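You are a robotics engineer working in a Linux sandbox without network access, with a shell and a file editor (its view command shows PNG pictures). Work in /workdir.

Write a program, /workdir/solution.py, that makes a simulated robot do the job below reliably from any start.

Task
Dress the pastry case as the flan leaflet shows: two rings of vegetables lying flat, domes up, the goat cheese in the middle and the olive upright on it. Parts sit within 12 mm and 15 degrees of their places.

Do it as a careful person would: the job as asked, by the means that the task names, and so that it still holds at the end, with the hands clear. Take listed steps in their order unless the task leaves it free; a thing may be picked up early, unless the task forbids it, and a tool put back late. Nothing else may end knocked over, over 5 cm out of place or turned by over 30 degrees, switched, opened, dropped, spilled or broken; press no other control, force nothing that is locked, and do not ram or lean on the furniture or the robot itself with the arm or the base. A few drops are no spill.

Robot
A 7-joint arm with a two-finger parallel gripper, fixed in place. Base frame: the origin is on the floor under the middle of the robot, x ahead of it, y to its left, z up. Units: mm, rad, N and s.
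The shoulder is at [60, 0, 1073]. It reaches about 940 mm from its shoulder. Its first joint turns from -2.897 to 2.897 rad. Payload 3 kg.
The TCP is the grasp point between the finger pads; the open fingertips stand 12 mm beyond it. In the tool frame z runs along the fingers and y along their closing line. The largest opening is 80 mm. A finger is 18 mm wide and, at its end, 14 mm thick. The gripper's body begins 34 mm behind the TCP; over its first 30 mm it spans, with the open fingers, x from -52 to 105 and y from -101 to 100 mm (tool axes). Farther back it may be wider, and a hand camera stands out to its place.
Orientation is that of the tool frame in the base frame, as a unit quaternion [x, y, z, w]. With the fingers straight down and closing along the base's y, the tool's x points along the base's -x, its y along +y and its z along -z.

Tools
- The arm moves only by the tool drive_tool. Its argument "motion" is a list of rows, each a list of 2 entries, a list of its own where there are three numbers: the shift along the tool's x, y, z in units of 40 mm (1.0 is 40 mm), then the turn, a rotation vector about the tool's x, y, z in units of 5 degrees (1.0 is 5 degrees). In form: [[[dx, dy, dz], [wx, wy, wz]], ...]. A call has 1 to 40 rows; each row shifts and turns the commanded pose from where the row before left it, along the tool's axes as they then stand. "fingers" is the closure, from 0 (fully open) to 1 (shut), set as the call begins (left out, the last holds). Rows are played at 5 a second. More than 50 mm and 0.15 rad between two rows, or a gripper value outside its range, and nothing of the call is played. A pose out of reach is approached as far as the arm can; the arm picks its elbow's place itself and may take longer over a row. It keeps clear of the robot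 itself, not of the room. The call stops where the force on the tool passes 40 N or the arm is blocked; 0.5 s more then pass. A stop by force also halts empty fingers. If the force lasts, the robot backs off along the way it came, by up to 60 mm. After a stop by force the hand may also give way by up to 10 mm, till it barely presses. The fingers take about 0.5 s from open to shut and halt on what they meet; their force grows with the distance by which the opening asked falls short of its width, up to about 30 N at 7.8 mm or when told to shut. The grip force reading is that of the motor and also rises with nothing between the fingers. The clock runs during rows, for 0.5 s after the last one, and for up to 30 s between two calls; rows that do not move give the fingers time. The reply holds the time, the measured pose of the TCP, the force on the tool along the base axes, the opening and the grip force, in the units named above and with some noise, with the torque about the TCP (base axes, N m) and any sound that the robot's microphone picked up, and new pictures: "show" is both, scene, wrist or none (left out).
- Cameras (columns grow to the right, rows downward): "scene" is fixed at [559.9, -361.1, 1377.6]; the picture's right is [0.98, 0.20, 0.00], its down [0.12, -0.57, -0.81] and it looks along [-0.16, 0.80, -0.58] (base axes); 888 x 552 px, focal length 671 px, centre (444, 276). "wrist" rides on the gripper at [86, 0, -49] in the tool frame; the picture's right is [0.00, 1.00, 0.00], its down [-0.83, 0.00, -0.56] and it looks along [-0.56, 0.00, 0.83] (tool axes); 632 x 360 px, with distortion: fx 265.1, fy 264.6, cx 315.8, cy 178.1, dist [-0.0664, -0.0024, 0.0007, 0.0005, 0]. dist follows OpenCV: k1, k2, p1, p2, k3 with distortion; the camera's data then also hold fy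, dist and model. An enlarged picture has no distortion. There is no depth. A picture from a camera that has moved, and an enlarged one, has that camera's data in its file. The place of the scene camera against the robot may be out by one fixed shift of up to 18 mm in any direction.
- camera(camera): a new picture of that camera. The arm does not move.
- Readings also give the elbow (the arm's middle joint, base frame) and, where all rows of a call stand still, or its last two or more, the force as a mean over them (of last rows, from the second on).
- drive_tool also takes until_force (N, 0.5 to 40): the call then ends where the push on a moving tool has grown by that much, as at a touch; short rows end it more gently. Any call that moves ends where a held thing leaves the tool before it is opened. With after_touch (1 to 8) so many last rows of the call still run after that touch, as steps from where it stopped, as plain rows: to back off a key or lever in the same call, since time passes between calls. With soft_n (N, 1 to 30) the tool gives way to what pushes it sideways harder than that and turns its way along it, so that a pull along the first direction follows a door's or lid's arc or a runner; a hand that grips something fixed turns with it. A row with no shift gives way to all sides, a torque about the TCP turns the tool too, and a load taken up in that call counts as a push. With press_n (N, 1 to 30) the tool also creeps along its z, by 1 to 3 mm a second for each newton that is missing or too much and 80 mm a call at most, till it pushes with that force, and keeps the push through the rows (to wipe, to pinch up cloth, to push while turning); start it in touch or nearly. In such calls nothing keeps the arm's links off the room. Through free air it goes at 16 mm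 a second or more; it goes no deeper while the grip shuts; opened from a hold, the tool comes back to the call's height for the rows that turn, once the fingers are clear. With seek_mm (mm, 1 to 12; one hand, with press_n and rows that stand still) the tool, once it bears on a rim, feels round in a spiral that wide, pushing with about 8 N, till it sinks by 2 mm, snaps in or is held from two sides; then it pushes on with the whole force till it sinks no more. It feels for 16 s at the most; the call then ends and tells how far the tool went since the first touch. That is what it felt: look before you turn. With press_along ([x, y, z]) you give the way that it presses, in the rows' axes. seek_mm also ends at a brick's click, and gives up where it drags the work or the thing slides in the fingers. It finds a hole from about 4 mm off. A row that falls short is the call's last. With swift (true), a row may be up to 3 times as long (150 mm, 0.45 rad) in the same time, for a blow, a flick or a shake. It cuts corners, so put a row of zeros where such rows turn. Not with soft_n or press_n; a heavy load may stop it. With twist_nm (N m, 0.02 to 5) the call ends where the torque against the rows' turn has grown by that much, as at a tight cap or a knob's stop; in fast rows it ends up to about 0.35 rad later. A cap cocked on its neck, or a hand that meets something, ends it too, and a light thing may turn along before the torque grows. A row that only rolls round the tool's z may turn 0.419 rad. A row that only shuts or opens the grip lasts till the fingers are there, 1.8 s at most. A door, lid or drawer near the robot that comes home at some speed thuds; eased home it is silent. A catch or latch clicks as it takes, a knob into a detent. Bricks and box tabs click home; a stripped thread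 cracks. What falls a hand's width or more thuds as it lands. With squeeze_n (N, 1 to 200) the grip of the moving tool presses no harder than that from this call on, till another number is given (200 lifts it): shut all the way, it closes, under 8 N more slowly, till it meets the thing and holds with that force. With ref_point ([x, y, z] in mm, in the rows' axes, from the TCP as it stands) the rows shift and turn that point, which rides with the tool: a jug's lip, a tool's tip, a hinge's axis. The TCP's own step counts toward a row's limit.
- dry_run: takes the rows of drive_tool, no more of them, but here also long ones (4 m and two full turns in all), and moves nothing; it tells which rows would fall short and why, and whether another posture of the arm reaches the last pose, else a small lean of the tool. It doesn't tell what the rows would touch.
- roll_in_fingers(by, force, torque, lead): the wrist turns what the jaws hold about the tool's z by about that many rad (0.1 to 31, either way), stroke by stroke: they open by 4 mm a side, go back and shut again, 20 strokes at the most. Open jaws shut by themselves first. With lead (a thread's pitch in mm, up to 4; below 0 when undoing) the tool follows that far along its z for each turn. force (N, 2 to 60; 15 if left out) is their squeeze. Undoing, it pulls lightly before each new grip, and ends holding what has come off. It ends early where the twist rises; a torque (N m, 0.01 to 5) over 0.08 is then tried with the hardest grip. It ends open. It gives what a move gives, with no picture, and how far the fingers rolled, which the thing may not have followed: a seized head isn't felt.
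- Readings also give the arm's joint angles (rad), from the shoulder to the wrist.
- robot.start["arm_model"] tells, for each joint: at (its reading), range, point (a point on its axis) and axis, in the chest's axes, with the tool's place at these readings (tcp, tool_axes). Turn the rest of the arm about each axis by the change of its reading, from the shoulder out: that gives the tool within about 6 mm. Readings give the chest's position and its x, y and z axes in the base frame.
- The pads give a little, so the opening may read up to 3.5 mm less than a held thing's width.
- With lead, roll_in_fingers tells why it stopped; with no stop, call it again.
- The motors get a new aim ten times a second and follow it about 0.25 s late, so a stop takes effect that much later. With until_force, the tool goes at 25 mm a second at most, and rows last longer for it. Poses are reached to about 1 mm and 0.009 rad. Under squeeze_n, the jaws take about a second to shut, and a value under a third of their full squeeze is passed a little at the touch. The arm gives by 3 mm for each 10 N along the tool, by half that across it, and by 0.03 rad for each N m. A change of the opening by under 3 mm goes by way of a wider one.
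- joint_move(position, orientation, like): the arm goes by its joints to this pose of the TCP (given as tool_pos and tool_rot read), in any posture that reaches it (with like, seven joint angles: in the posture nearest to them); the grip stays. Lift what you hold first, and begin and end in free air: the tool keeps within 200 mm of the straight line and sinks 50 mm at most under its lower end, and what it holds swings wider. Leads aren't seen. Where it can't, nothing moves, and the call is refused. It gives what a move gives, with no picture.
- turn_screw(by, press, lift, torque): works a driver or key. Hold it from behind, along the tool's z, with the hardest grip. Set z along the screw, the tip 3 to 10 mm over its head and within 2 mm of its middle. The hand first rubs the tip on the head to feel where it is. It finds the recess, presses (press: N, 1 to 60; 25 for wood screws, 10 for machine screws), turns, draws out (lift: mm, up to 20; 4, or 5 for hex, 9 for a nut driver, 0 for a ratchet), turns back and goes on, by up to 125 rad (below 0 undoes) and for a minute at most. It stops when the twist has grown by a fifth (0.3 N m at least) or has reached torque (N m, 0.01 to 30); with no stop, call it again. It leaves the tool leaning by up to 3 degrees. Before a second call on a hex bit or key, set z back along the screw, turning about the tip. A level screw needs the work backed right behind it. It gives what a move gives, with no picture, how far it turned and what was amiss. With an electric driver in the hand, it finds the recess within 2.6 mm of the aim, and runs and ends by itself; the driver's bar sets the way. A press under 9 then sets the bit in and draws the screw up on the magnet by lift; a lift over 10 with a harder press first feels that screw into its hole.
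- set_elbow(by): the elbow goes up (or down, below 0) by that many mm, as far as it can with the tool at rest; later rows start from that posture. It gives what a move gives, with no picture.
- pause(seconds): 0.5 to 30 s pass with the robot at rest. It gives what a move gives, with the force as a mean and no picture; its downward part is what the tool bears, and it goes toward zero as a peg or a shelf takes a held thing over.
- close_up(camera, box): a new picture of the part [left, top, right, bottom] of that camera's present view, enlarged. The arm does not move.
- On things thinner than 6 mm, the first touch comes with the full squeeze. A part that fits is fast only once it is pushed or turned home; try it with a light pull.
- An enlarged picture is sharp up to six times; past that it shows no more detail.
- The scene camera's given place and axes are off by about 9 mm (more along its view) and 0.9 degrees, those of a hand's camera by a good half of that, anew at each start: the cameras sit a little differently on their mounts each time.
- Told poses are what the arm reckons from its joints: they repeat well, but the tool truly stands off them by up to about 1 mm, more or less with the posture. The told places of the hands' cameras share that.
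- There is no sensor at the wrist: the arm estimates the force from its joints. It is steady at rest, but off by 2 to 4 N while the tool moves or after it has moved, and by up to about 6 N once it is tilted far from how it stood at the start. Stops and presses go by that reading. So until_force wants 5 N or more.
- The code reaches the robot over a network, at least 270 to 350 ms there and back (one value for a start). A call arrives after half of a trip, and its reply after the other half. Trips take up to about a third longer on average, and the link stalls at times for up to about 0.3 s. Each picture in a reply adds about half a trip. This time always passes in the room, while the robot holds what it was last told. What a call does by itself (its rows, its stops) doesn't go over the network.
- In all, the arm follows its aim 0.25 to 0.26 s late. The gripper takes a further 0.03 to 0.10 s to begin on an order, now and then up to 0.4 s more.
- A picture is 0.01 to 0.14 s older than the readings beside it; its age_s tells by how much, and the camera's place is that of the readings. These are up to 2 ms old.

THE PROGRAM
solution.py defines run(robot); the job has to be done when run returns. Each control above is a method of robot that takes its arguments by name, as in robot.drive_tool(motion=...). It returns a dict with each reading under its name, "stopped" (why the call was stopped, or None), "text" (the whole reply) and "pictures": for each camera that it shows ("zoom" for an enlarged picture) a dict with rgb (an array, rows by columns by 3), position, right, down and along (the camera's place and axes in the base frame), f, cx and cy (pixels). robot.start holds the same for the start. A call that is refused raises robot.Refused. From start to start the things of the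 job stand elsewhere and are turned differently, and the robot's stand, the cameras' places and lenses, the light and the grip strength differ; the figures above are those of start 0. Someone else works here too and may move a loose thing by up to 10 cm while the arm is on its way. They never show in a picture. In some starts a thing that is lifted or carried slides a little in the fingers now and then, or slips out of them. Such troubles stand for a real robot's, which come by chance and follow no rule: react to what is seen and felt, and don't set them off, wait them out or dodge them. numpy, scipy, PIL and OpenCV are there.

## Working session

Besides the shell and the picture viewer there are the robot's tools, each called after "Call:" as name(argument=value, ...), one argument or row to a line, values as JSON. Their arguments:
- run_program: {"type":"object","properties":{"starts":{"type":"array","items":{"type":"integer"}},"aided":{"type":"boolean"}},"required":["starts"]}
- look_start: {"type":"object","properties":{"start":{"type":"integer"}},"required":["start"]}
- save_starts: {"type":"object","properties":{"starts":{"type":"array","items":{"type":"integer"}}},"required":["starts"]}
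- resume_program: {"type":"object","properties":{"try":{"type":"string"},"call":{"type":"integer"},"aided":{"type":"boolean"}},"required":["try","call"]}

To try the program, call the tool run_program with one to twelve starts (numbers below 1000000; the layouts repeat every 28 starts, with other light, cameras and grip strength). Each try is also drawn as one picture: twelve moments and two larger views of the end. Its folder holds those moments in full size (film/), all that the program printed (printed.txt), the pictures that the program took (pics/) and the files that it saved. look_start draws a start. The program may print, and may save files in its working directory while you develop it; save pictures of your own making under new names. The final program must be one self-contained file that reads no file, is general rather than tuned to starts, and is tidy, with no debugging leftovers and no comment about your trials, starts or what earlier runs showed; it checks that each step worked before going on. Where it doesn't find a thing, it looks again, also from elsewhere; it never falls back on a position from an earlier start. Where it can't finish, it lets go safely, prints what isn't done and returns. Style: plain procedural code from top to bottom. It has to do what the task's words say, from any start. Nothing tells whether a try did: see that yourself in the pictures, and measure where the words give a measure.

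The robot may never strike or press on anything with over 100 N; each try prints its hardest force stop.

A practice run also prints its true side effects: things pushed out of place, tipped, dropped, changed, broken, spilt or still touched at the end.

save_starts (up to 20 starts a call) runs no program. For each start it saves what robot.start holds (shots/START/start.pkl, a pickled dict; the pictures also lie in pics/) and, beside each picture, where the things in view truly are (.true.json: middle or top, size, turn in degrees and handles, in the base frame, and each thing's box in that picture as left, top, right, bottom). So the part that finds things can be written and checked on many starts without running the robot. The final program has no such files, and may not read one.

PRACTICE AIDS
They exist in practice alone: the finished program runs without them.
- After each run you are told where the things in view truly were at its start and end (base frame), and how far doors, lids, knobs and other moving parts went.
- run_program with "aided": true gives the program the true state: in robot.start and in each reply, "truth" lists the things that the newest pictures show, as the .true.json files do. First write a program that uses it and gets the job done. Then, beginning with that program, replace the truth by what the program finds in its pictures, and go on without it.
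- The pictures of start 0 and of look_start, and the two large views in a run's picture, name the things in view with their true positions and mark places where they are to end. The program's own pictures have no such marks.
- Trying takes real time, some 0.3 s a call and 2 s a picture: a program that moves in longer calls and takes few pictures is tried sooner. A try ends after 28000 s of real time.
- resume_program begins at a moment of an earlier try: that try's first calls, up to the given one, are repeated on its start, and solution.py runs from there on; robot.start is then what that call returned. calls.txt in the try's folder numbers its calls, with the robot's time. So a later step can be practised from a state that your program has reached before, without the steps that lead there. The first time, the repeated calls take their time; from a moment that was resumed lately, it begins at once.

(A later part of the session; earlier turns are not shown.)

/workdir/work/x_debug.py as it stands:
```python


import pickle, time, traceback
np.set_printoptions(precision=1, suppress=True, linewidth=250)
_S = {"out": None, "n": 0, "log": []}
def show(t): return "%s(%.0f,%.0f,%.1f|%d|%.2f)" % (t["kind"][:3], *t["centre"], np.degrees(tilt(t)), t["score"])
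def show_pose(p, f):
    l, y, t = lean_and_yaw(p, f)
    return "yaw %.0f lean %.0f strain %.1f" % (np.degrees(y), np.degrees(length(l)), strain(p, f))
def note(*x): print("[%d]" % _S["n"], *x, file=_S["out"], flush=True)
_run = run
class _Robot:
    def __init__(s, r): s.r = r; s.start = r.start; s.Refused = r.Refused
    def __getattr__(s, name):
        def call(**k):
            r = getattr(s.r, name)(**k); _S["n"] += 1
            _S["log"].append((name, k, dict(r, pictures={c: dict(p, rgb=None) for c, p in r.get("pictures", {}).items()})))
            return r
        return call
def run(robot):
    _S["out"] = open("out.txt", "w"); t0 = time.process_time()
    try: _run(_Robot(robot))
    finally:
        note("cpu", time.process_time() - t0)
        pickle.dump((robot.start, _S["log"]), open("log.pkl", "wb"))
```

Call:
run_program(
  starts=[6],
)

```text
start 6: the program ran to its end; ended at 2288 s after 965 calls; force stops 0; side effects: none; picture: runs/010_start6/film.png
truly, at the start (base frame, mm): pastry case middle [509.0, 453.0, 775.0], turned -45.0 degrees; tomato half middle [232.0, 483.0, 769.0], turned -129.0 degrees; courgette round middle [224.0, 574.0, 770.0], turned 93.0 degrees; aubergine round middle [617.0, 280.0, 770.0], turned -114.0 degrees; tomato half middle [355.0, 552.0, 772.0], turned 163.0 degrees; courgette round middle [511.0, 732.0, 758.0], turned 118.0 degrees; aubergine round middle [433.0, 277.0, 766.0], turned -160.0 degrees; tomato half middle [410.0, 618.0, 772.0], turned -165.0 degrees; courgette round middle [335.0, 685.0, 770.0], turned -22.0 degrees; aubergine round middle [738.0, 496.0, 758.0], turned 2.0 degrees; tomato half middle [449.0, 676.0, 772.0], turned -38.0 degrees; courgette round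 middle [384.0, 727.0, 770.0], turned 136.0 degrees; aubergine round middle [669.0, 551.0, 765.0], turned 125.0 degrees; onion round middle [816.0, 398.0, 765.0], turned 134.0 degrees; mushroom cap middle [174.0, 630.0, 771.0], turned -117.0 degrees; onion round middle [734.0, 81.0, 770.0], turned -48.0 degrees
truly, at the end (base frame, mm): pastry case middle [510.0, 452.0, 775.0], turned -45.0 degrees; tomato half middle [446.0, 387.0, 781.0], turned -147.0 degrees; courgette round middle [418.0, 476.0, 779.0], turned 171.0 degrees; aubergine round middle [535.0, 365.0, 779.0], turned -114.0 degrees; tomato half middle [441.0, 521.0, 781.0], turned 172.0 degrees; courgette round middle [601.0, 427.0, 779.0], turned 68.0 degrees; aubergine round middle [424.0, 427.0, 779.0], turned -58.0 degrees; tomato half middle [573.0, 386.0, 781.0], turned 120.0 degrees; courgette round middle [485.0, 359.0, 779.0], turned -100.0 degrees; aubergine round middle [489.0, 541.0, 779.0], turned -55.0 degrees; tomato half middle [576.0, 519.0, 781.0], turned -76.0 degrees; courgette round middle [535.0, 546.0, 779.0], turned -2.0 degrees; aubergine round middle [605.0, 474.0, 779.0], turned 72.0 degrees; onion round middle [816.0, 398.0, 765.0], turned 134.0 degrees; mushroom cap middle [477.0, 413.0, 780.0], turned -167.0 degrees; onion round middle [460.0, 466.0, 779.0], turned -23.0 degrees
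Not done: no part sits properly at the place of: onion, cheese
```

```bash
cd /workdir/work; O=../runs/010_start6/out.txt; wc $O; grep '===' $O | awk '{printf "%s %s %s; ", $1,$5,$7}'; echo; sed -n '7,42p' $O | cut -c1-200
```

```text
  391  5045 41172 ../runs/010_start6/out.txt
[39] tomato 0; [41] tomato 1; [53] tomato 2; [55] tomato 3; [76] tomato 4; [94] tomato 0; [96] tomato 1; [114] tomato 0; [132] tomato 0; [152] courgette 0; [172] courgette 0; [190] courgette 0; [208] courgette 0; [226] aubergine 0; [246] tomato 2; [248] courgette 1; [269] aubergine 0; [287] aubergine 0; [307] courgette 2; [328] aubergine 0; [346] onion 0; [348] onion 1; [368] courgette 3; [389] onion 0; [407] tomato 1; [409] tomato 2; [411] tomato 3; [432] onion 0; [434] onion 1; [436] onion 2; [438] onion 3; [459] onion 4; [461] onion 5; [463] onion 6; [465] onion 7; [486] onion 8; [488] onion 9; [490] onion 10; [492] onion 11; [513] mushroom 0; [531] courgette 4; [552] mushroom 0; [570] courgette 5; [591] mushroom 0; [609] cheese 0; [627] courgette 6; [645] courgette 7; [666] olive 0; [684] olive 1; [706] courgette 8; [727] cheese 1; [748] cheese 2; [769] cheese 3; [790] cheese 4; [811] cheese 5; [832] cheese 6; [853] cheese 7; [874] cheese 8; [895] cheese 9; [916] cheese 10; [937] cheese 11; 
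[37] stock aub(738,495,758.1|0|0.84) aub(433,277,764.7|23|0.82) aub(668,551,764.6|17|0.81) aub(616,279,770.1|0|0.70) che(785,195,770.1|0|0.55) cou(335,685,770.1|0|0.91) cou(511,732,758.1|0|0.90) cou(2
[39] case cas(509,452,787.6|0|0.92) [-0.1 -0.5  0. ]
[39] in case 20
[39] === place 0 tomato try 0 clock 95.5
[39] grip tom(355,552,772.1|0|0.94) cost -4.6 over 3.0 gap 6.0 open 6.0 yaw 15 lean 0 strain 0.0
[41] === place 0 tomato try 1 clock 99.5
[41] grip tom(410,618,772.1|0|0.89) cost -4.8 over 3.0 gap 6.0 open 6.0 yaw 82 lean 0 strain 0.0
[43] grip tom(410,618,772.1|0|0.87) cost -6.0 over 3.0 gap 6.0 open 6.0 yaw 97 lean 0 strain 0.0
[47] case cas(510,452,787.6|0|0.93) [ 0.4 -0.3  0. ]
[47] in case 19
[53] searched [410.  617.9 761.6] mus(225,685,770.6|0|0.95) mus(279,733,770.6|0|0.94) cou(223,574,770.1|0|0.90) cou(511,732,758.1|0|0.93) cou(335,686,770.1|0|0.91) cou(384,727,770.1|0|0.89) tom(449,67
[53] === place 0 tomato try 2 clock 126.2
[53] grip tom(449,676,772.1|0|0.84) cost -3.1 over 3.0 gap 6.0 open 6.0 yaw 135 lean 0 strain 0.6
[55] === place 0 tomato try 3 clock 132.7
[58] case cas(509,452,787.6|0|0.92) [-0.2 -0.3  0. ]
[58] in case 20
[76] stock aub(738,496,758.1|0|0.83) aub(433,277,764.7|23|0.80) aub(668,551,764.2|17|0.76) aub(616,280,770.1|0|0.70) che(786,195,770.1|0|0.54) cou(383,727,770.1|0|0.91) cou(511,732,758.1|0|0.90) cou(3
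[76] === place 0 tomato try 4 clock 166.3
[76] grip tom(330,631,772.1|0|0.89) cost -4.7 over 3.0 gap 6.0 open 6.0 yaw 38 lean 0 strain 0.0
[78] grip tom(330,631,772.1|0|0.88) cost -6.0 over 3.0 gap 6.0 open 6.0 yaw 52 lean 0 strain 0.0
[80] grip tom(330,631,772.1|0|0.83) cost -6.3 over 3.0 gap 6.0 open 6.0 yaw 53 lean 0 strain 0.0
[84] shut 37.9 2.7 [-0.2, 1.1, -0.1]
[86] held 0.38 -> 0.64 [-0.2  0.   4.5] [-5.3 -0.   5.5] turn 5 width 37.9
[86] release cost -12.0 gap 5.0 room 3.0 miss 0.0 lift 0.0 flat -5 slant 0 yaw -20 lean 5 strain 0.0
[88] held 0.56 -> 0.63 [-5.5 -0.   9.9] [ 3.9 -0.  -5.1] turn -8 width 37.9
[89] down [-0.3  0.6 -0.3] [0.5, 2.1, 0.1] 37.9
[94] case cas(509,452,787.6|0|0.85) [-0.3  0.1  0. ]
[94] in case 20
[94] === place 1 tomato try 0 clock 216.6
[94] grip tom(236,485,768.6|15|0.87) cost -4.0 over 2.9 gap 6.0 open 6.0 yaw 13 lean 16 strain 0.0
[96] === place 1 tomato try 1 clock 222.3
[96] grip tom(449,676,772.1|0|0.90) cost -3.1 over 3.0 gap 6.0 open 6.0 yaw 82 lean 0 strain 0.5
[97] drive 11 [ 1.  -1.4  1.3] None
[98] grip tom(449,676,772.1|0|0.86) cost -4.3 over 3.0 gap 6.0 open 6.0 yaw 98 lean 0 strain 0.6
[100] grip tom(449,676,772.1|0|0.81) cost -4.6 over 3.0 gap 6.0 open 6.0 yaw 98 lean 0 strain 0.6
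[104] shut 36.6 4.7 [0.9, 1.8, 1.3]
```

View /workdir/runs/010_start6/film.png

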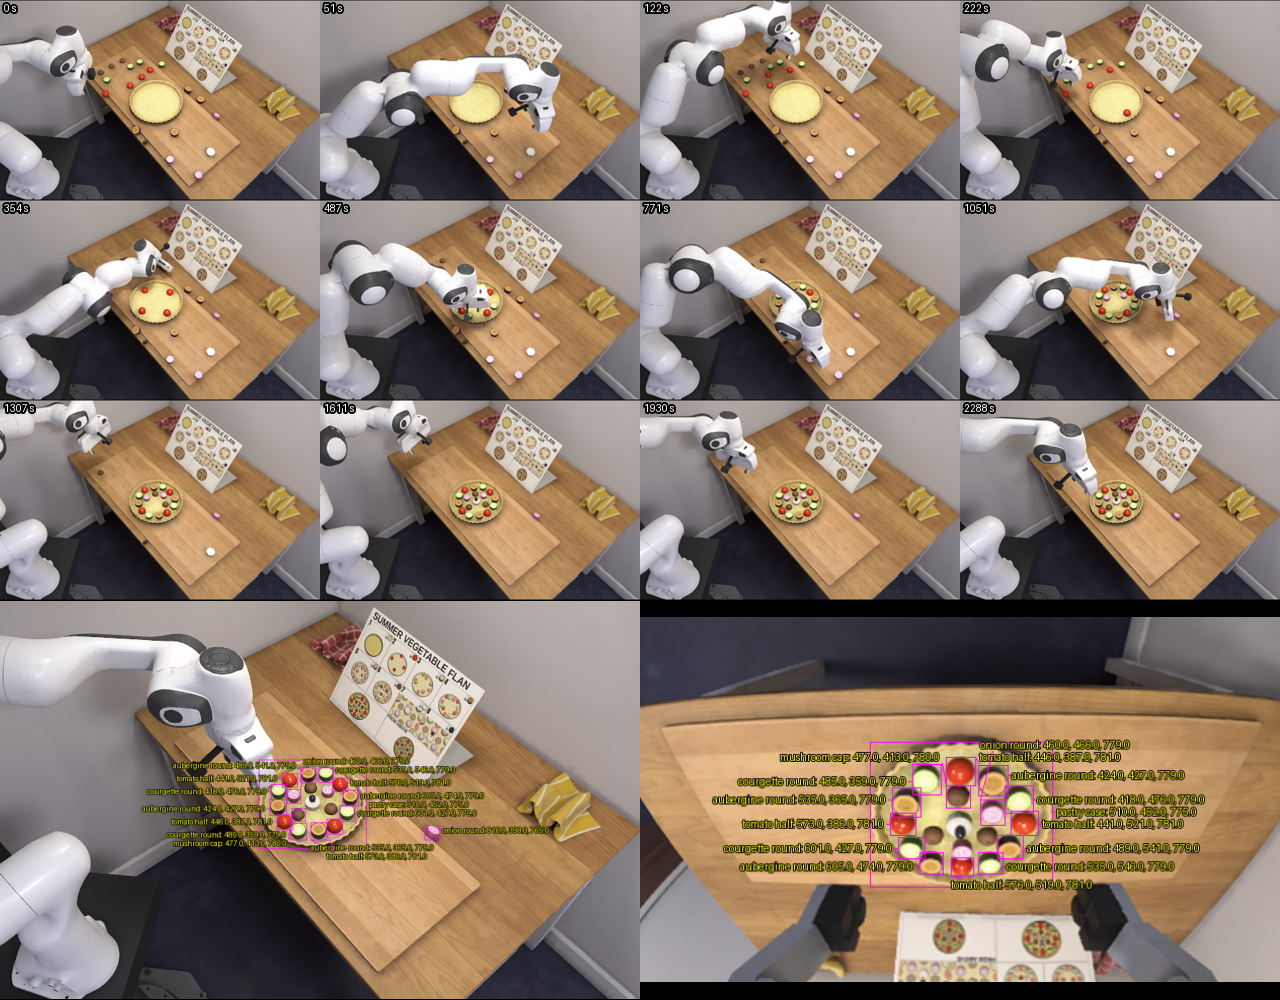

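```bash
cd /workdir/work; O=../runs/010_start6/out.txt; tail -1 $O; grep -c . ../runs/010_start6/calls.txt; ls ../runs/010_start6/pics/*.png | wc -l; grep 'held\|release\|in case\|down' $O | head -75 | cut -c1-150 | sed 's/strain.*//; s/release cost//'
```

```text
[965] cpu 726.5041449820001
965
388
[39] in case 20
[47] in case 19
[58] in case 20
[86] held 0.38 -> 0.64 [-0.2  0.   4.5] [-5.3 -0.   5.5] turn 5 width 37.9
[86]  -12.0 gap 5.0 room 3.0 miss 0.0 lift 0.0 flat -5 slant 0 yaw -20 lean 5 
[88] held 0.56 -> 0.63 [-5.5 -0.   9.9] [ 3.9 -0.  -5.1] turn -8 width 37.9
[89] down [-0.3  0.6 -0.3] [0.5, 2.1, 0.1] 37.9
[94] in case 20
[106] held 0.70 -> 0.84 [-0.1  0.   4.6] [-1.4 -0.   1.6] turn -3 width 36.6
[106]  -12.2 gap 5.0 room 3.0 miss 0.0 lift 0.0 flat 3 slant 0 yaw 60 lean 3 
[108] held 0.57 -> 0.61 [-1.4 -0.   6.2] [-3.5  0.   4.2] turn 4 width 36.6
[109] down [-0.2  0.7 -1.2] [-0.2, 3.0, 1.2] 36.6
[114] in case 20
[124] held 0.74 -> 0.83 [0.3 0.  5.2] [-1.8  0.   1.1] turn -4 width 36.6
[124]  -12.3 gap 5.0 room 3.0 miss 0.0 lift 0.0 flat -0 slant 0 yaw 120 lean 0 
[126] held 0.68 -> 0.73 [0.3 0.  5.2] [-1.7  0.   1. ] turn -4 width 36.6
[127] down [-0.3  0.2  0. ] [0.3, 1.7, -1.7] 36.6
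[132] in case tom(572,387,778.5|2|0.96) 20
[142] held 0.72 -> 0.87 [ 0.4 -0.   4.5] [-1.8 -0.   1. ] turn -1 width 37.8
[142]  -12.3 gap 5.0 room 3.0 miss 0.0 lift 0.0 flat 1 slant 0 yaw 210 lean 1 
[144] held 0.54 -> 0.70 [-1.4 -0.   5.6] [-3.9  0.   5.2] turn 7 width 37.8
[144]  -12.3 gap 5.0 room 3.0 miss 0.0 lift 0.0 flat -6 slant 0 yaw 210 lean 6 
[146] held 0.63 -> 0.66 [-5.3 -0.  10.7] [ 0.8  0.  -0.5] turn 1 width 37.8
[147] down [-0.3  0.2 -0.5] [0.0, 1.0, 0.0] 37.8
[152] in case 20
[162] held 0.42 -> 0.74 [-1.3  0.  11.1] [-2.  -0.   1.2] turn -9 width 37.0
[162]  -12.2 gap 5.0 room 3.0 miss 0.0 lift 0.0 flat 41 slant 0 yaw 190 lean 41 
[164] held 0.56 -> 0.87 [-3.3 -0.  12.4] [-0.4  0.   0.2] turn 8 width 36.8
[164]  -12.3 gap 5.0 room 3.0 miss 0.0 lift 0.0 flat 32 slant 0 yaw 190 lean 32 
[166] held 0.79 -> 0.79 [-3.7  0.  12.6] [ 0. -0. -0.] turn 0 width 36.8
[167] down [-0.5 -0.5 -0.6] [-0.8, 0.2, -0.1] 36.8
[172] in case tom(575,521,778.1|6|0.94) 20
[182] held 0.73 -> 0.82 [-0.5  0.  11.6] [-0.3  0.   0.1] turn 1 width 36.5
[182]  -10.9 gap 4.1 room 3.0 miss 0.0 lift 0.0 flat 8 slant 0 yaw 95 lean 8 
[184] held 0.75 -> 0.83 [-0.5  0.  11.6] [-0.1  0.   0. ] turn 1 width 36.5
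[185] down [ 0.4  0.1 -0.4] [0.9, 2.1, -0.6] 36.5
[190] in case tom(576,520,776.2|6|0.97) tom(572,387,778.4|3|0.96) tom(445,386,778.0|8|0.93) cou(604,428,777.3|4|0.84) 20
[200] held 0.79 -> 0.80 [-0.   0.  11.6] [ 1.1  0.  -0.6] turn 1 width 36.6
[200]  -10.4 gap 4.2 room 3.0 miss 2.0 lift 0.0 flat -0 slant 0 yaw 190 lean 0 
[202] held 0.52 -> 0.59 [-0.   0.  11.6] [ 1.1 -0.  -0.6] turn 2 width 36.6
[203] down [ 0.8  1.4 -0.5] [0.4, 1.1, -0.4] 36.6
[208] in case tom(575,520,776.0|4|0.99) tom(571,387,777.2|7|0.98) 20
[218] held 0.79 -> 0.80 [-0.1  0.  11.4] [ 1.7  0.  -0.9] turn 1 width 36.3
[218]  -11.4 gap 4.4 room 3.0 miss 0.0 lift 0.0 flat -0 slant 0 yaw 95 lean 0 
[220] held 0.57 -> 0.58 [-0.1  0.  11.4] [ 0.9 -0.   0. ] turn 2 width 36.3
[221] down [0.1 0.3 0.1] [-0.5, 1.8, 0.0] 36.3
[226] in case tom(572,387,776.0|9|0.99) tom(576,521,775.2|7|0.98) tom(445,386,777.8|6|0.90) cou(604,428,778.1|5|0.73) 20
[236] held 0.74 -> 0.92 [-1.9  0.  10.8] [-1.6 -0.   1. ] turn -2 width 38.2
[236]  -8.1 gap 3.0 room 3.0 miss 0.0 lift 0.0 flat 42 slant 3 yaw 225 lean 39 
[238] held 0.59 -> 0.78 [-3.4 -0.  11.9] [-1.9 -0.  -1.1] turn -23 width 38.2
[238]  -3.9 gap 2.4 room 3.0 miss 2.0 lift 1.7 flat 66 slant 9 yaw 155 lean 57 
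[240] held 0.93 -> 0.93 [-5.4 -0.  10.8] [ 0.2 -0.  -0.4] turn -1 width 38.2
[241] down [ 0.4 -0.5  0.1] [-1.6, 0.2, 1.8] 38.2
[246] in case tom(571,387,776.1|9|0.99) tom(575,520,775.3|10|0.99) che(605,427,771.7|3|0.61) aub(604,474,779.1|0|0.42) 20
[251] in case tom(572,387,776.3|7|0.99) tom(577,521,773.9|7|0.96) che(607,428,767.5|3|0.68) 20
[279] held 0.60 -> 0.79 [-1.   0.  11.6] [-2.1 -0.   1.8] turn -1 width 38.2
[279]  -7.2 gap 3.5 room 3.0 miss 4.5 lift 0.0 flat 25 slant 6 yaw 145 lean 19 
[281] held 0.59 -> 0.59 [-3.2 -0.  13.4] [-7.   0.   3.6] turn -9 width 38.2
[282] down [ 0.2  0.4 -1. ] [-0.1, 2.6, 1.5] 38.2
[287] in case aub(488,543,776.0|1|0.80) cou(603,427,779.1|0|0.52) aub(605,474,779.1|0|0.47) 20
[297] held 0.47 -> 0.55 [-0.8 -0.  12.7] [-1.   0.   1.4] turn 1 width 38.2
[297]  -6.1 gap 2.3 room 3.0 miss 6.0 lift 0.0 flat 0 slant 0 yaw 150 lean 0 
[299] held 0.55 -> 0.70 [-0.8 -0.  12.7] [ 1.1 -0.   0.1] turn 2 width 38.2
[299]  -4.3 gap 1.4 room 3.0 miss 6.0 lift 0.0 flat -1 slant 0 yaw 150 lean 1 
[301] held 0.71 -> 0.71 [ 0.3 -0.  12.9] [-0.1  0.   0.1] turn -0 width 38.2
[302] down [ 0.7 -0.  -0.2] [-0.4, 2.4, 1.0] 38.2
[307] in case aub(487,543,773.9|1|0.79) che(605,427,771.8|3|0.60) aub(605,474,779.1|0|0.46) 20
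[310] in case aub(486,544,772.2|1|0.83) aub(605,474,779.1|0|0.51) 19
[338] held 0.49 -> 0.60 [ 0.8  0.  11.8] [-0.5  0.   0.5] turn 1 width 38.6
[338]  -5.4 gap 2.1 room 2.6 miss 6.0 lift 0.0 flat -0 slant 0 yaw 60 lean 0 
[340] held 0.41 -> 0.50 [ 0.8  0.  11.8] [ 0.2 -0.  -0.4] turn 1 width 38.6
[341] down [ 0.1 -0.7  0.9] [-0.2, 0.6, -1.0] 38.6
[346] in case aub(422,428,776.2|3|0.87) aub(489,542,775.8|2|0.78) 20
[358] held 0.67 -> 0.79 [ 0.6 -0.  11.5] [ 0.3 -0.  -1. ] turn -1 width 33.4
[358]  -12.3 gap 5.0 room 3.0 miss 0.0 lift 0.0 flat 0 slant 0 yaw 45 lean 0 
```

```bash
cd /workdir/work && ls && cat build.sh && cat p1_head.py p2_see.py
```

```text
base.py
build.sh
d.py
e1.py
e10.py
e11.py
e12.py
e13.py
e14.py
e2.py
e3.py
e4.py
e5.py
e6.py
e7.py
e8.py
e9.py
leaf.png
leaf.py
leafb.png
lib.py
m0.png
m12.png
m4.png
m8.png
mont.py
mount0.pkl
mount10.pkl
mount12.pkl
mount13.pkl
mount3.pkl
mount4.pkl
mount6.pkl
mount8.pkl
mount9.pkl
mounts.pkl
o1.txt
o2.txt
p1_head.py
p2_see.py
p3_cal.py
p4_room.py
p5_parts.py
p6_arm.py
p7_plan.py
p8_main.py
prof.py
t.png
t2.png
tile.py
x_debug.py
x_stage1.py
#!/bin/bash
cd /workdir/work
if [ "$1" = final ]; then cat p[0-9]_*.py | grep -v '#D$' > ../solution.py; else cat p[0-9]_*.py x_debug.py > ../solution.py; fi
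python -c "import ast;ast.parse(open('/workdir/solution.py').read())"; wc -l ../solution.py
"""Dress the pastry case as the flan leaflet shows. Lengths are in mm, angles in rad."""
import cv2
import numpy as np
from scipy import ndimage, optimize
from scipy.spatial.transform import Rotation

UP = np.array([0.0, 0.0, 1.0])

# ---------------------------------------------------------------- the things

# The leaflet's steps: kind, ring radius, angles in degrees (90 is the far side).
RECIPE = [("tomato", 96.0, (0, 90, 180, 270)),
          ("courgette", 96.0, (30, 120, 210, 300)),
          ("aubergine", 96.0, (60, 150, 240, 330)),
          ("onion", 49.5, (90, 210, 330)),
          ("mushroom", 49.5, (30, 150, 270)),
          ("cheese", 0.0, (0,)),
          ("olive", 0.0, (0,))]
COUNT = {kind: len(angles) for kind, _, angles in RECIPE}
# The inner ring is laid a little wide, so that the fingers can bring the cheese in.
FINGER_ROOM = {"onion": 2.5, "mushroom": 2.5}
DOMES = ("tomato", "mushroom")


def disc(radius, height):
    return np.array([(radius - 0.9, 0), (radius, 0.9), (radius, height - 0.9), (radius - 0.9, height)])


def dome(radius, height, skirt):
    t = np.linspace(0, 1.5, 9)
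    return np.vstack([(radius, 0), np.c_[radius * np.cos(t), skirt + (height - skirt) * np.sin(t)]])


# Every part is a solid of revolution: (radius, height) pairs from its underside up. The case is its rim.
PROFILE = {"tomato": dome(20, 21, 4), "courgette": disc(19, 17), "aubergine": disc(20, 17),
           "onion": disc(17, 17), "mushroom": dome(17, 18, 3), "cheese": disc(19, 17),
           "olive": np.array([(5.0, 0), (8.5, 5), (8.5, 15), (5.0, 20)]),
           "case": np.array([(134.0, 0.0)])}
RADIUS = {kind: p[:, 0].max() for kind, p in PROFILE.items()}
HEIGHT = {kind: p[:, 1].max() for kind, p in PROFILE.items()}
FACE_RADIUS = {"courgette": 17.3, "aubergine": 18.2, "onion": 16.0, "cheese": 18.6}
# The mix of brightness, redness and blueness in which a thing, or its cut face, stands out from what is round it.
CONTRAST = {"tomato": (0, 0.8, 0), "courgette": (-0.4, -0.7, -0.2), "aubergine": (-0.4, 0, 0.4),
            "onion": (-0.15, 0.3, 0.8), "mushroom": (-0.7, 0.4, 0.4), "cheese": (0, -0.5, 1.0),
            "olive": (-0.4, 0, 0.2), "case": (0.3, -3.0, -1.6)}
FACE_CONTRAST = {"courgette": (0.8, 0, 0), "aubergine": (0.8, 0, 0), "onion": (0.6, 0, 0.6), "cheese": (0.7, 0, 0.7)}
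CASE_WALL = np.array([(118.0, -26.0), (137.0, -26.0), (137.0, 0.0), (127.5, 0.0)])
RIM_OVER_FILLING = 17.0
FILLING_OVER_BOARD = 9.0
BOARD_SIZE = (857.0, 327.0)
BOARD_THICKNESS = 12.0
LEAFLET_WIDTH = 426.0
LEAFLET_LEAN = np.radians(30)

# ---------------------------------------------------------------- the robot

SHOULDER = np.array([60.0, 0.0, 1073.0])
CAMERA_AT = np.array([86.0, 0.2, -49.2])
CAMERA_AXES = np.array([[0, 1, 0], [-0.8269, 0, -0.5623], [-0.5623, 0, 0.8269]])
FINGERTIP = 12.0
STILL = [[0, 0, 0], [0, 0, 0]]
SQUEEZE = 4.0
TOUCH = 7.0


# ---------------------------------------------------------------- geometry

def unit(v):
    return v / (np.linalg.norm(v, axis=-1, keepdims=True) + 1e-12)


def turn(rotvec):
    return Rotation.from_rotvec(rotvec).as_matrix()


def heading(angle):
    return np.stack([np.cos(angle), np.sin(angle), np.zeros_like(angle)], -1)


def bearing(v):
    return np.arctan2(v[..., 1], v[..., 0])


def wrap(angle):
    return (angle + np.pi) % (2 * np.pi) - np.pi


def length(v):
    return np.linalg.norm(v, axis=-1)


def combinations(*choices):
    """Every combination of the choices, as one flat array for each."""
    return [column.ravel() for column in np.meshgrid(*choices, indexing="ij")]


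def angle_between(a, b):
    return np.arccos(np.clip(np.sum(a * b, axis=-1), -1, 1))


def ramp(x, low, high):
    return np.clip((x - low) / (high - low), 0, 1)


def across(axis):
    """Two unit vectors square to the axis and to each other."""
    first = unit(np.cross(axis, UP if abs(axis[2]) < 0.7 else heading(0)))
    return np.array([first, np.cross(axis, first)])


def part(kind, centre, axis=UP):
    return {"kind": kind, "centre": np.array(centre, float), "axis": np.array(axis, float), "score": 0.0}


def surface(thing, count=48):
    """Points on the rings of a thing's profile."""
    profile = PROFILE[thing["kind"]]
    t = np.arange(count) * 2 * np.pi / count
    ring = np.c_[np.cos(t), np.sin(t)] @ across(thing["axis"])
    lift = (profile[:, 1] - HEIGHT[thing["kind"]] / 2)[:, None, None] * thing["axis"]
    return (thing["centre"] + profile[:, 0, None, None] * ring + lift).reshape(-1, 3)


def solid_distance(points, centre, axis, section):
    """Distance from a solid of revolution with this convex, anticlockwise section; below 0 inside."""
    along = (points - centre) @ axis
    radial = np.sqrt(np.maximum(np.sum((points - centre) ** 2, axis=-1) - along ** 2, 0))
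    normals = unit(np.roll(section, -1, axis=0) - section)[:, ::-1] * [1, -1]
    return np.max(np.stack([radial, along], -1) @ normals.T - np.sum(normals * section, axis=1), axis=-1)


def thing_distance(points, thing):
    profile = PROFILE[thing["kind"]] - [0, HEIGHT[thing["kind"]] / 2]
    section = np.vstack([(-9, profile[0, 1]), profile, (-9, profile[-1, 1])])
    return solid_distance(points, thing["centre"], thing["axis"], section)


def overlap(a, b):
    return length(a["centre"] - b["centre"]) < 0.8 * (RADIUS[a["kind"]] + RADIUS[b["kind"]]) and not (
        {a["kind"], b["kind"]} == {"olive", "cheese"} and abs(a["centre"][2] - b["centre"][2]) > 14)


# ---------------------------------------------------------------- pictures

def make_view(picture, tool=None, width=80.0):
    """A picture with its camera; with the tool's pose, the fingers are masked out."""
    view = {"rgb": cv2.GaussianBlur(picture["rgb"].astype(np.float32), (0, 0), 0.6),
            "told": (np.array(picture["position"], float),
                     Rotation.from_matrix([picture["right"], picture["down"], picture["along"]]).as_matrix()),
            "focal": np.array([picture["f"], picture.get("fy", picture["f"])]),
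            "middle": np.array([picture["cx"], picture["cy"]]),
            "dist": picture.get("dist", np.zeros(5)), "tool": tool, "width": width}
    aim_view(view, np.zeros(6))
    return view


def aim_view(view, mount):
    """Correct the camera's told pose by the error of its mount (shift and turn, camera axes)."""
    place, axes = view["told"]
    view["place"] = place + mount[:3] @ axes
    view["axes"] = turn(mount[3:]).T @ axes
    hidden = np.ones(view["rgb"].shape[:2], np.uint8)
    hidden[2:-2, 2:-2] = 0
    if view["tool"] is not None:
        tcp, frame = view["tool"]
        slack = 1.0 if mount.any() else 8.0
        for side in (-1, 1):
            for sections in (((12, 0, 15), (-6, 0, 15)), ((-6, 8, 16), (-24, 16, 27), (-45, 10, 27))):
                corners = [(x * (10 + slack), side * (view["width"] / 2 + y), z + dz * slack)
                           for z, near, far in sections for y in (near - slack, far + slack)
                           for x in (-1, 1) for dz in (-1, 1)]
                pixels = project(view, tcp + np.array(corners) @ frame.T)
                cv2.fillConvexPoly(hidden, cv2.convexHull(np.rint(pixels).astype(np.int32)), 1)
    view["free"] = 1.0 - hidden.astype(np.float32)


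def project(view, points):
    q = (points - view["place"]) @ view["axes"].T
    xy = q[..., :2] / np.maximum(q[..., 2:], 1.0)
    x, y = xy[..., 0], xy[..., 1]
    r2 = np.minimum(x * x + y * y, 3.2)
    k1, k2, p1, p2, _ = view["dist"]
    skew = np.stack([2 * p1 * x * y + p2 * (r2 + 2 * x * x), p1 * (r2 + 2 * y * y) + 2 * p2 * x * y], -1)
    bent = xy * (1 + k1 * r2 + k2 * r2 * r2)[..., None] + np.clip(skew, -0.02, 0.02)
    return np.clip(bent * view["focal"] + view["middle"], -2000, 3000)


def sample(view, points):
    """Colours at a 2-D array of points in the room, and which of them are in sight."""
    pixels = project(view, points).astype(np.float32)
    return (cv2.remap(view["rgb"], pixels, None, cv2.INTER_LINEAR),
            cv2.remap(view["free"], pixels, None, cv2.INTER_LINEAR) > 0.99)


def shades(rgb):
    """Brightness, redness and blueness of colours, all as logarithms."""
    log = np.log(rgb + 6)
    return np.stack([log[..., 1], log[..., 0] - log[..., 1], log[..., 2] - log[..., 1]], -1)


def likeness(kind, rgb):
    """How well each colour could belong to the outside of that kind of thing, from 0 to 1."""
    _, red, blue = np.moveaxis(shades(rgb), -1, 0)
    magenta, peak = red + blue, rgb.max(-1)
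    if kind == "tomato":
        return ramp(red, 0.5, 0.8) * ramp(blue, 0.15, -0.05)
    if kind == "courgette":
        return ramp(red, 0.18, 0.03) * ramp(blue, -0.1, -0.3) * ramp(peak, 200, 150)
    if kind == "aubergine":
        return ramp(magenta, -0.1, 0.1) * ramp(red, 0.05, 0.2) * ramp(blue, -0.45, -0.25) * ramp(peak, 150, 100)
    if kind == "onion":
        return ramp(magenta, 0.08, 0.25) * ramp(red, 0.03, 0.12) * ramp(blue, -0.25, -0.05) * ramp(peak, 40, 70)
    if kind == "mushroom":
        return ramp(magenta, -0.25, -0.08) * ramp(red, 0.14, 0.24) * ramp(red, 0.72, 0.6) * ramp(blue, 0.02, -0.08)
    if kind == "cheese":
        return ramp(red - blue, 0.6, 0.35) * ramp(abs(magenta), 0.25, 0.15) * ramp(blue, 0.2, 0.1) * ramp(peak, 35, 60)
    if kind == "olive":
        return ramp(peak, 110, 60) * ramp(blue, -0.45, -0.2) * ramp(red, 0.65, 0.5)
    if kind == "case":
        return ramp(red + 0.55 * blue, 0.04, -0.08) * ramp(peak, 45, 75)
    if kind == "paper":
        return ramp(abs(red), 0.2, 0.12) * ramp(abs(blue), 0.22, 0.12) * ramp(peak, 70, 110)
    return ramp(red, 0.03, 0.08) * ramp(red, 0.65, 0.55) * ramp(blue, -0.03, -0.1) * ramp(red + 0.55 * blue, -0.14, -0.08)


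def face_likeness(kind, rgb):
    """The same for the cut face of a round, which glare may turn white."""
    _, red, blue = np.moveaxis(shades(rgb), -1, 0)
    if kind == "courgette":
        colour = ramp(red, 0.2, 0.1) * ramp(blue, -0.08, -0.2)
    elif kind == "aubergine":
        colour = ramp(red, 0.0, 0.08) * ramp(blue, -0.08, -0.2)
    elif kind == "onion":
        colour = ramp(red + blue, 0.04, 0.16) * ramp(blue, -0.12, -0.02)
    else:
        colour = ramp(red - blue, 0.35, 0.22) * ramp(abs(red + blue), 0.2, 0.12)
    return np.maximum(colour * ramp(rgb.max(-1), 50, 80), 0.55 * ramp(rgb.min(-1), 190, 220))


# ---------------------------------------------------------------- fitting outlines

FREE = np.diag([7.0, 7.0, 2.0, 0.11, 0.11, 0.11])
LEVEL = FREE[:2]


def outline(view, thing):
    """Points on the edges that this camera sees of the thing, their outward directions, and which bound a cut face."""
    kind, count = thing["kind"], 160 if thing["kind"] == "case" else 48
    points = surface(thing, count)
    rays = points - view["place"]
    sight = unit(thing["centre"] - view["place"]) if kind != "case" else -UP
    flat = (rays @ across(sight).T) / np.maximum(rays @ sight, 1.0)[:, None]
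    order = cv2.convexHull((flat * 1000).astype(np.float32), returnPoints=False)[:, 0]
    order = np.append(order, order[0])
    run = np.append(0, np.cumsum(length(np.diff(flat[order], axis=0)) + 1e-9))
    at = (np.arange(count) + 0.5) / count * run[-1]
    i = np.searchsorted(run, at) - 1
    tangents = points[order[i + 1]] - points[order[i]]
    spots = points[order[i]] + tangents * ((at - run[i]) / (run[i + 1] - run[i]))[:, None]
    middles = np.tile(thing["centre"], (count, 1))
    cut = np.zeros(count, bool)
    if kind in FACE_RADIUS:
        face = thing["axis"] * -np.sign(thing["axis"] @ sight) * HEIGHT[kind] / 2
        side = (spots - thing["centre"]) @ unit(face) < HEIGHT[kind] / 2 - 2
        ring = FACE_RADIUS[kind] * heading(np.arange(40) * np.pi / 20)[:, :2] @ across(thing["axis"])
        spots = np.vstack([spots[side], thing["centre"] + face + ring])
        tangents = np.vstack([tangents[side], np.cross(ring, face)])
        middles = np.vstack([middles[side], thing["centre"] + face + 0 * ring])
        cut = np.arange(len(spots)) >= side.sum()
    outward = unit(np.cross(spots - view["place"], tangents))
    return spots, outward * np.sign(np.sum(outward * (spots - middles), axis=1))[:, None], cut


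def screened(view, thing, spots):
    """Which of the thing's points lie behind the board, the case's wall or another part."""
    hidden = np.zeros(len(spots), bool)
    job = view.get("job")
    if job is None or thing["kind"] == "case":
        return hidden
    rays = unit(view["place"] - spots)
    steps = spots[:, None] + rays[:, None] * np.arange(3, 60, 3)[:, None]
    hidden |= np.any(steps[..., 2] < ground(job, steps, 1.0) - 2.5, axis=1)
    hidden |= np.any(solid_distance(steps, job["case"]["centre"], UP, CASE_WALL) < -1.0, axis=1)
    for other in job["things"]:
        if length(other["centre"] - thing["centre"]) < 65 and not overlap(other, thing):
            hidden |= np.any(thing_distance(steps, other) < 1.0, axis=1)
    return hidden


def find_edges(view, thing, reach):
    """Search across the outline for the thing's edges: points, directions, offsets, strengths, mm a pixel."""
    kind, (spots, outward, cut) = thing["kind"], outline(view, thing)
    pixel = length(thing["centre"] - view["place"]) / view["focal"][0]
    step = max(pixel / 2, reach / 24)
    half = int(np.ceil(reach / step)) + 2
    offsets = np.arange(-half, half + 1) * step
    rgb, seen = sample(view, spots[:, None] + np.arange(-half - 6, half + 7)[:, None] * step * outward[:, None])
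    signal, colour = shades(rgb) @ CONTRAST[kind], likeness(kind, rgb)
    if cut.any():
        signal[cut], colour[cut] = shades(rgb[cut]) @ FACE_CONTRAST[kind], face_likeness(kind, rgb[cut])
    strength = (ramp(signal[:, 3:-9] - signal[:, 9:-3], 0.06, 0.28) * (seen[:, 2:-10] & seen[:, 10:-2])
                * np.maximum(colour[:, :-12], colour[:, 3:-9]))
    slope = length(rgb[:, 7:-5] - rgb[:, 5:-7]) * (signal[:, 5:-7] > signal[:, 7:-5])
    strength[:, 1:-1] *= (slope[:, 1:-1] >= slope[:, :-2]) & (slope[:, 1:-1] > slope[:, 2:])
    preference = np.exp(-0.5 * (offsets / (half * step)) ** 2) * np.sqrt(slope)
    best = 1 + np.argmax((strength * preference)[:, 1:-1], axis=1)
    line = np.arange(len(spots))
    before, peak, after = slope[line, best - 1], slope[line, best], slope[line, best + 1]
    found = offsets[best] + step * np.clip((after - before) / (2 * (2 * peak - before - after) + 1e-6), -0.5, 0.5)
    keep = seen[:, half + 2:half + 11].all(axis=1) & ~screened(view, thing, spots)
    return spots[keep], outward[keep], found[keep], ramp(strength[line, best], 0.1, 0.7)[keep], pixel


def edge_equations(view, thing, reach):
    """Normal equations for the thing's shift and turn, and how many of its outline's points lie on edges."""
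    spots, outward, found, strength, pixel = find_edges(view, thing, reach)
    noise = 0.3 + 0.4 * pixel + (1.5 if thing["kind"] == "case" else 0.0)
    weight = strength / (1 + (found / max(reach / 2.5, noise)) ** 2) ** 2 / noise ** 2
    rows = np.c_[outward, np.cross(spots - thing["centre"], outward), found]
    # Blur shifts all edges of one picture alike, so their common offset counts for little.
    common = weight @ rows
    normal = (rows.T * weight) @ rows - np.outer(common, common) / (weight.sum() + 1 / (0.1 + 0.4 * pixel) ** 2)
    return normal, np.sum(strength * np.exp(-0.5 * (found / (1.5 * noise)) ** 2)), len(spots)


def in_sight(view, thing):
    return sample(view, surface(thing, 24)[None])[1].mean() > (0.06 if thing["kind"] == "case" else 0.45)


def fit(views, thing, reaches, freedom):
    """A copy of the thing, moved till its outline lies on the edges; freedom lists the shifts and turns allowed."""
    thing = dict(thing, score=0.0)
    views = sorted((view for view in views if in_sight(view, thing)),
                   key=lambda view: length(view["place"] - thing["centre"]))[:6]
    for reach in reaches if views else ():
        normal, agreeing, count = map(sum, zip(*(edge_equations(view, thing, reach) for view in views)))
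        change = np.linalg.solve(freedom @ normal[:6, :6] @ freedom.T + np.eye(len(freedom)),
                                 freedom @ normal[:6, 6]) @ freedom
        thing["centre"] = thing["centre"] + change[:3]
        thing["axis"] = turn(np.clip(change[3:], -0.25, 0.25)) @ thing["axis"]
        thing["score"] = agreeing / max(count, 24)
    return thing
```

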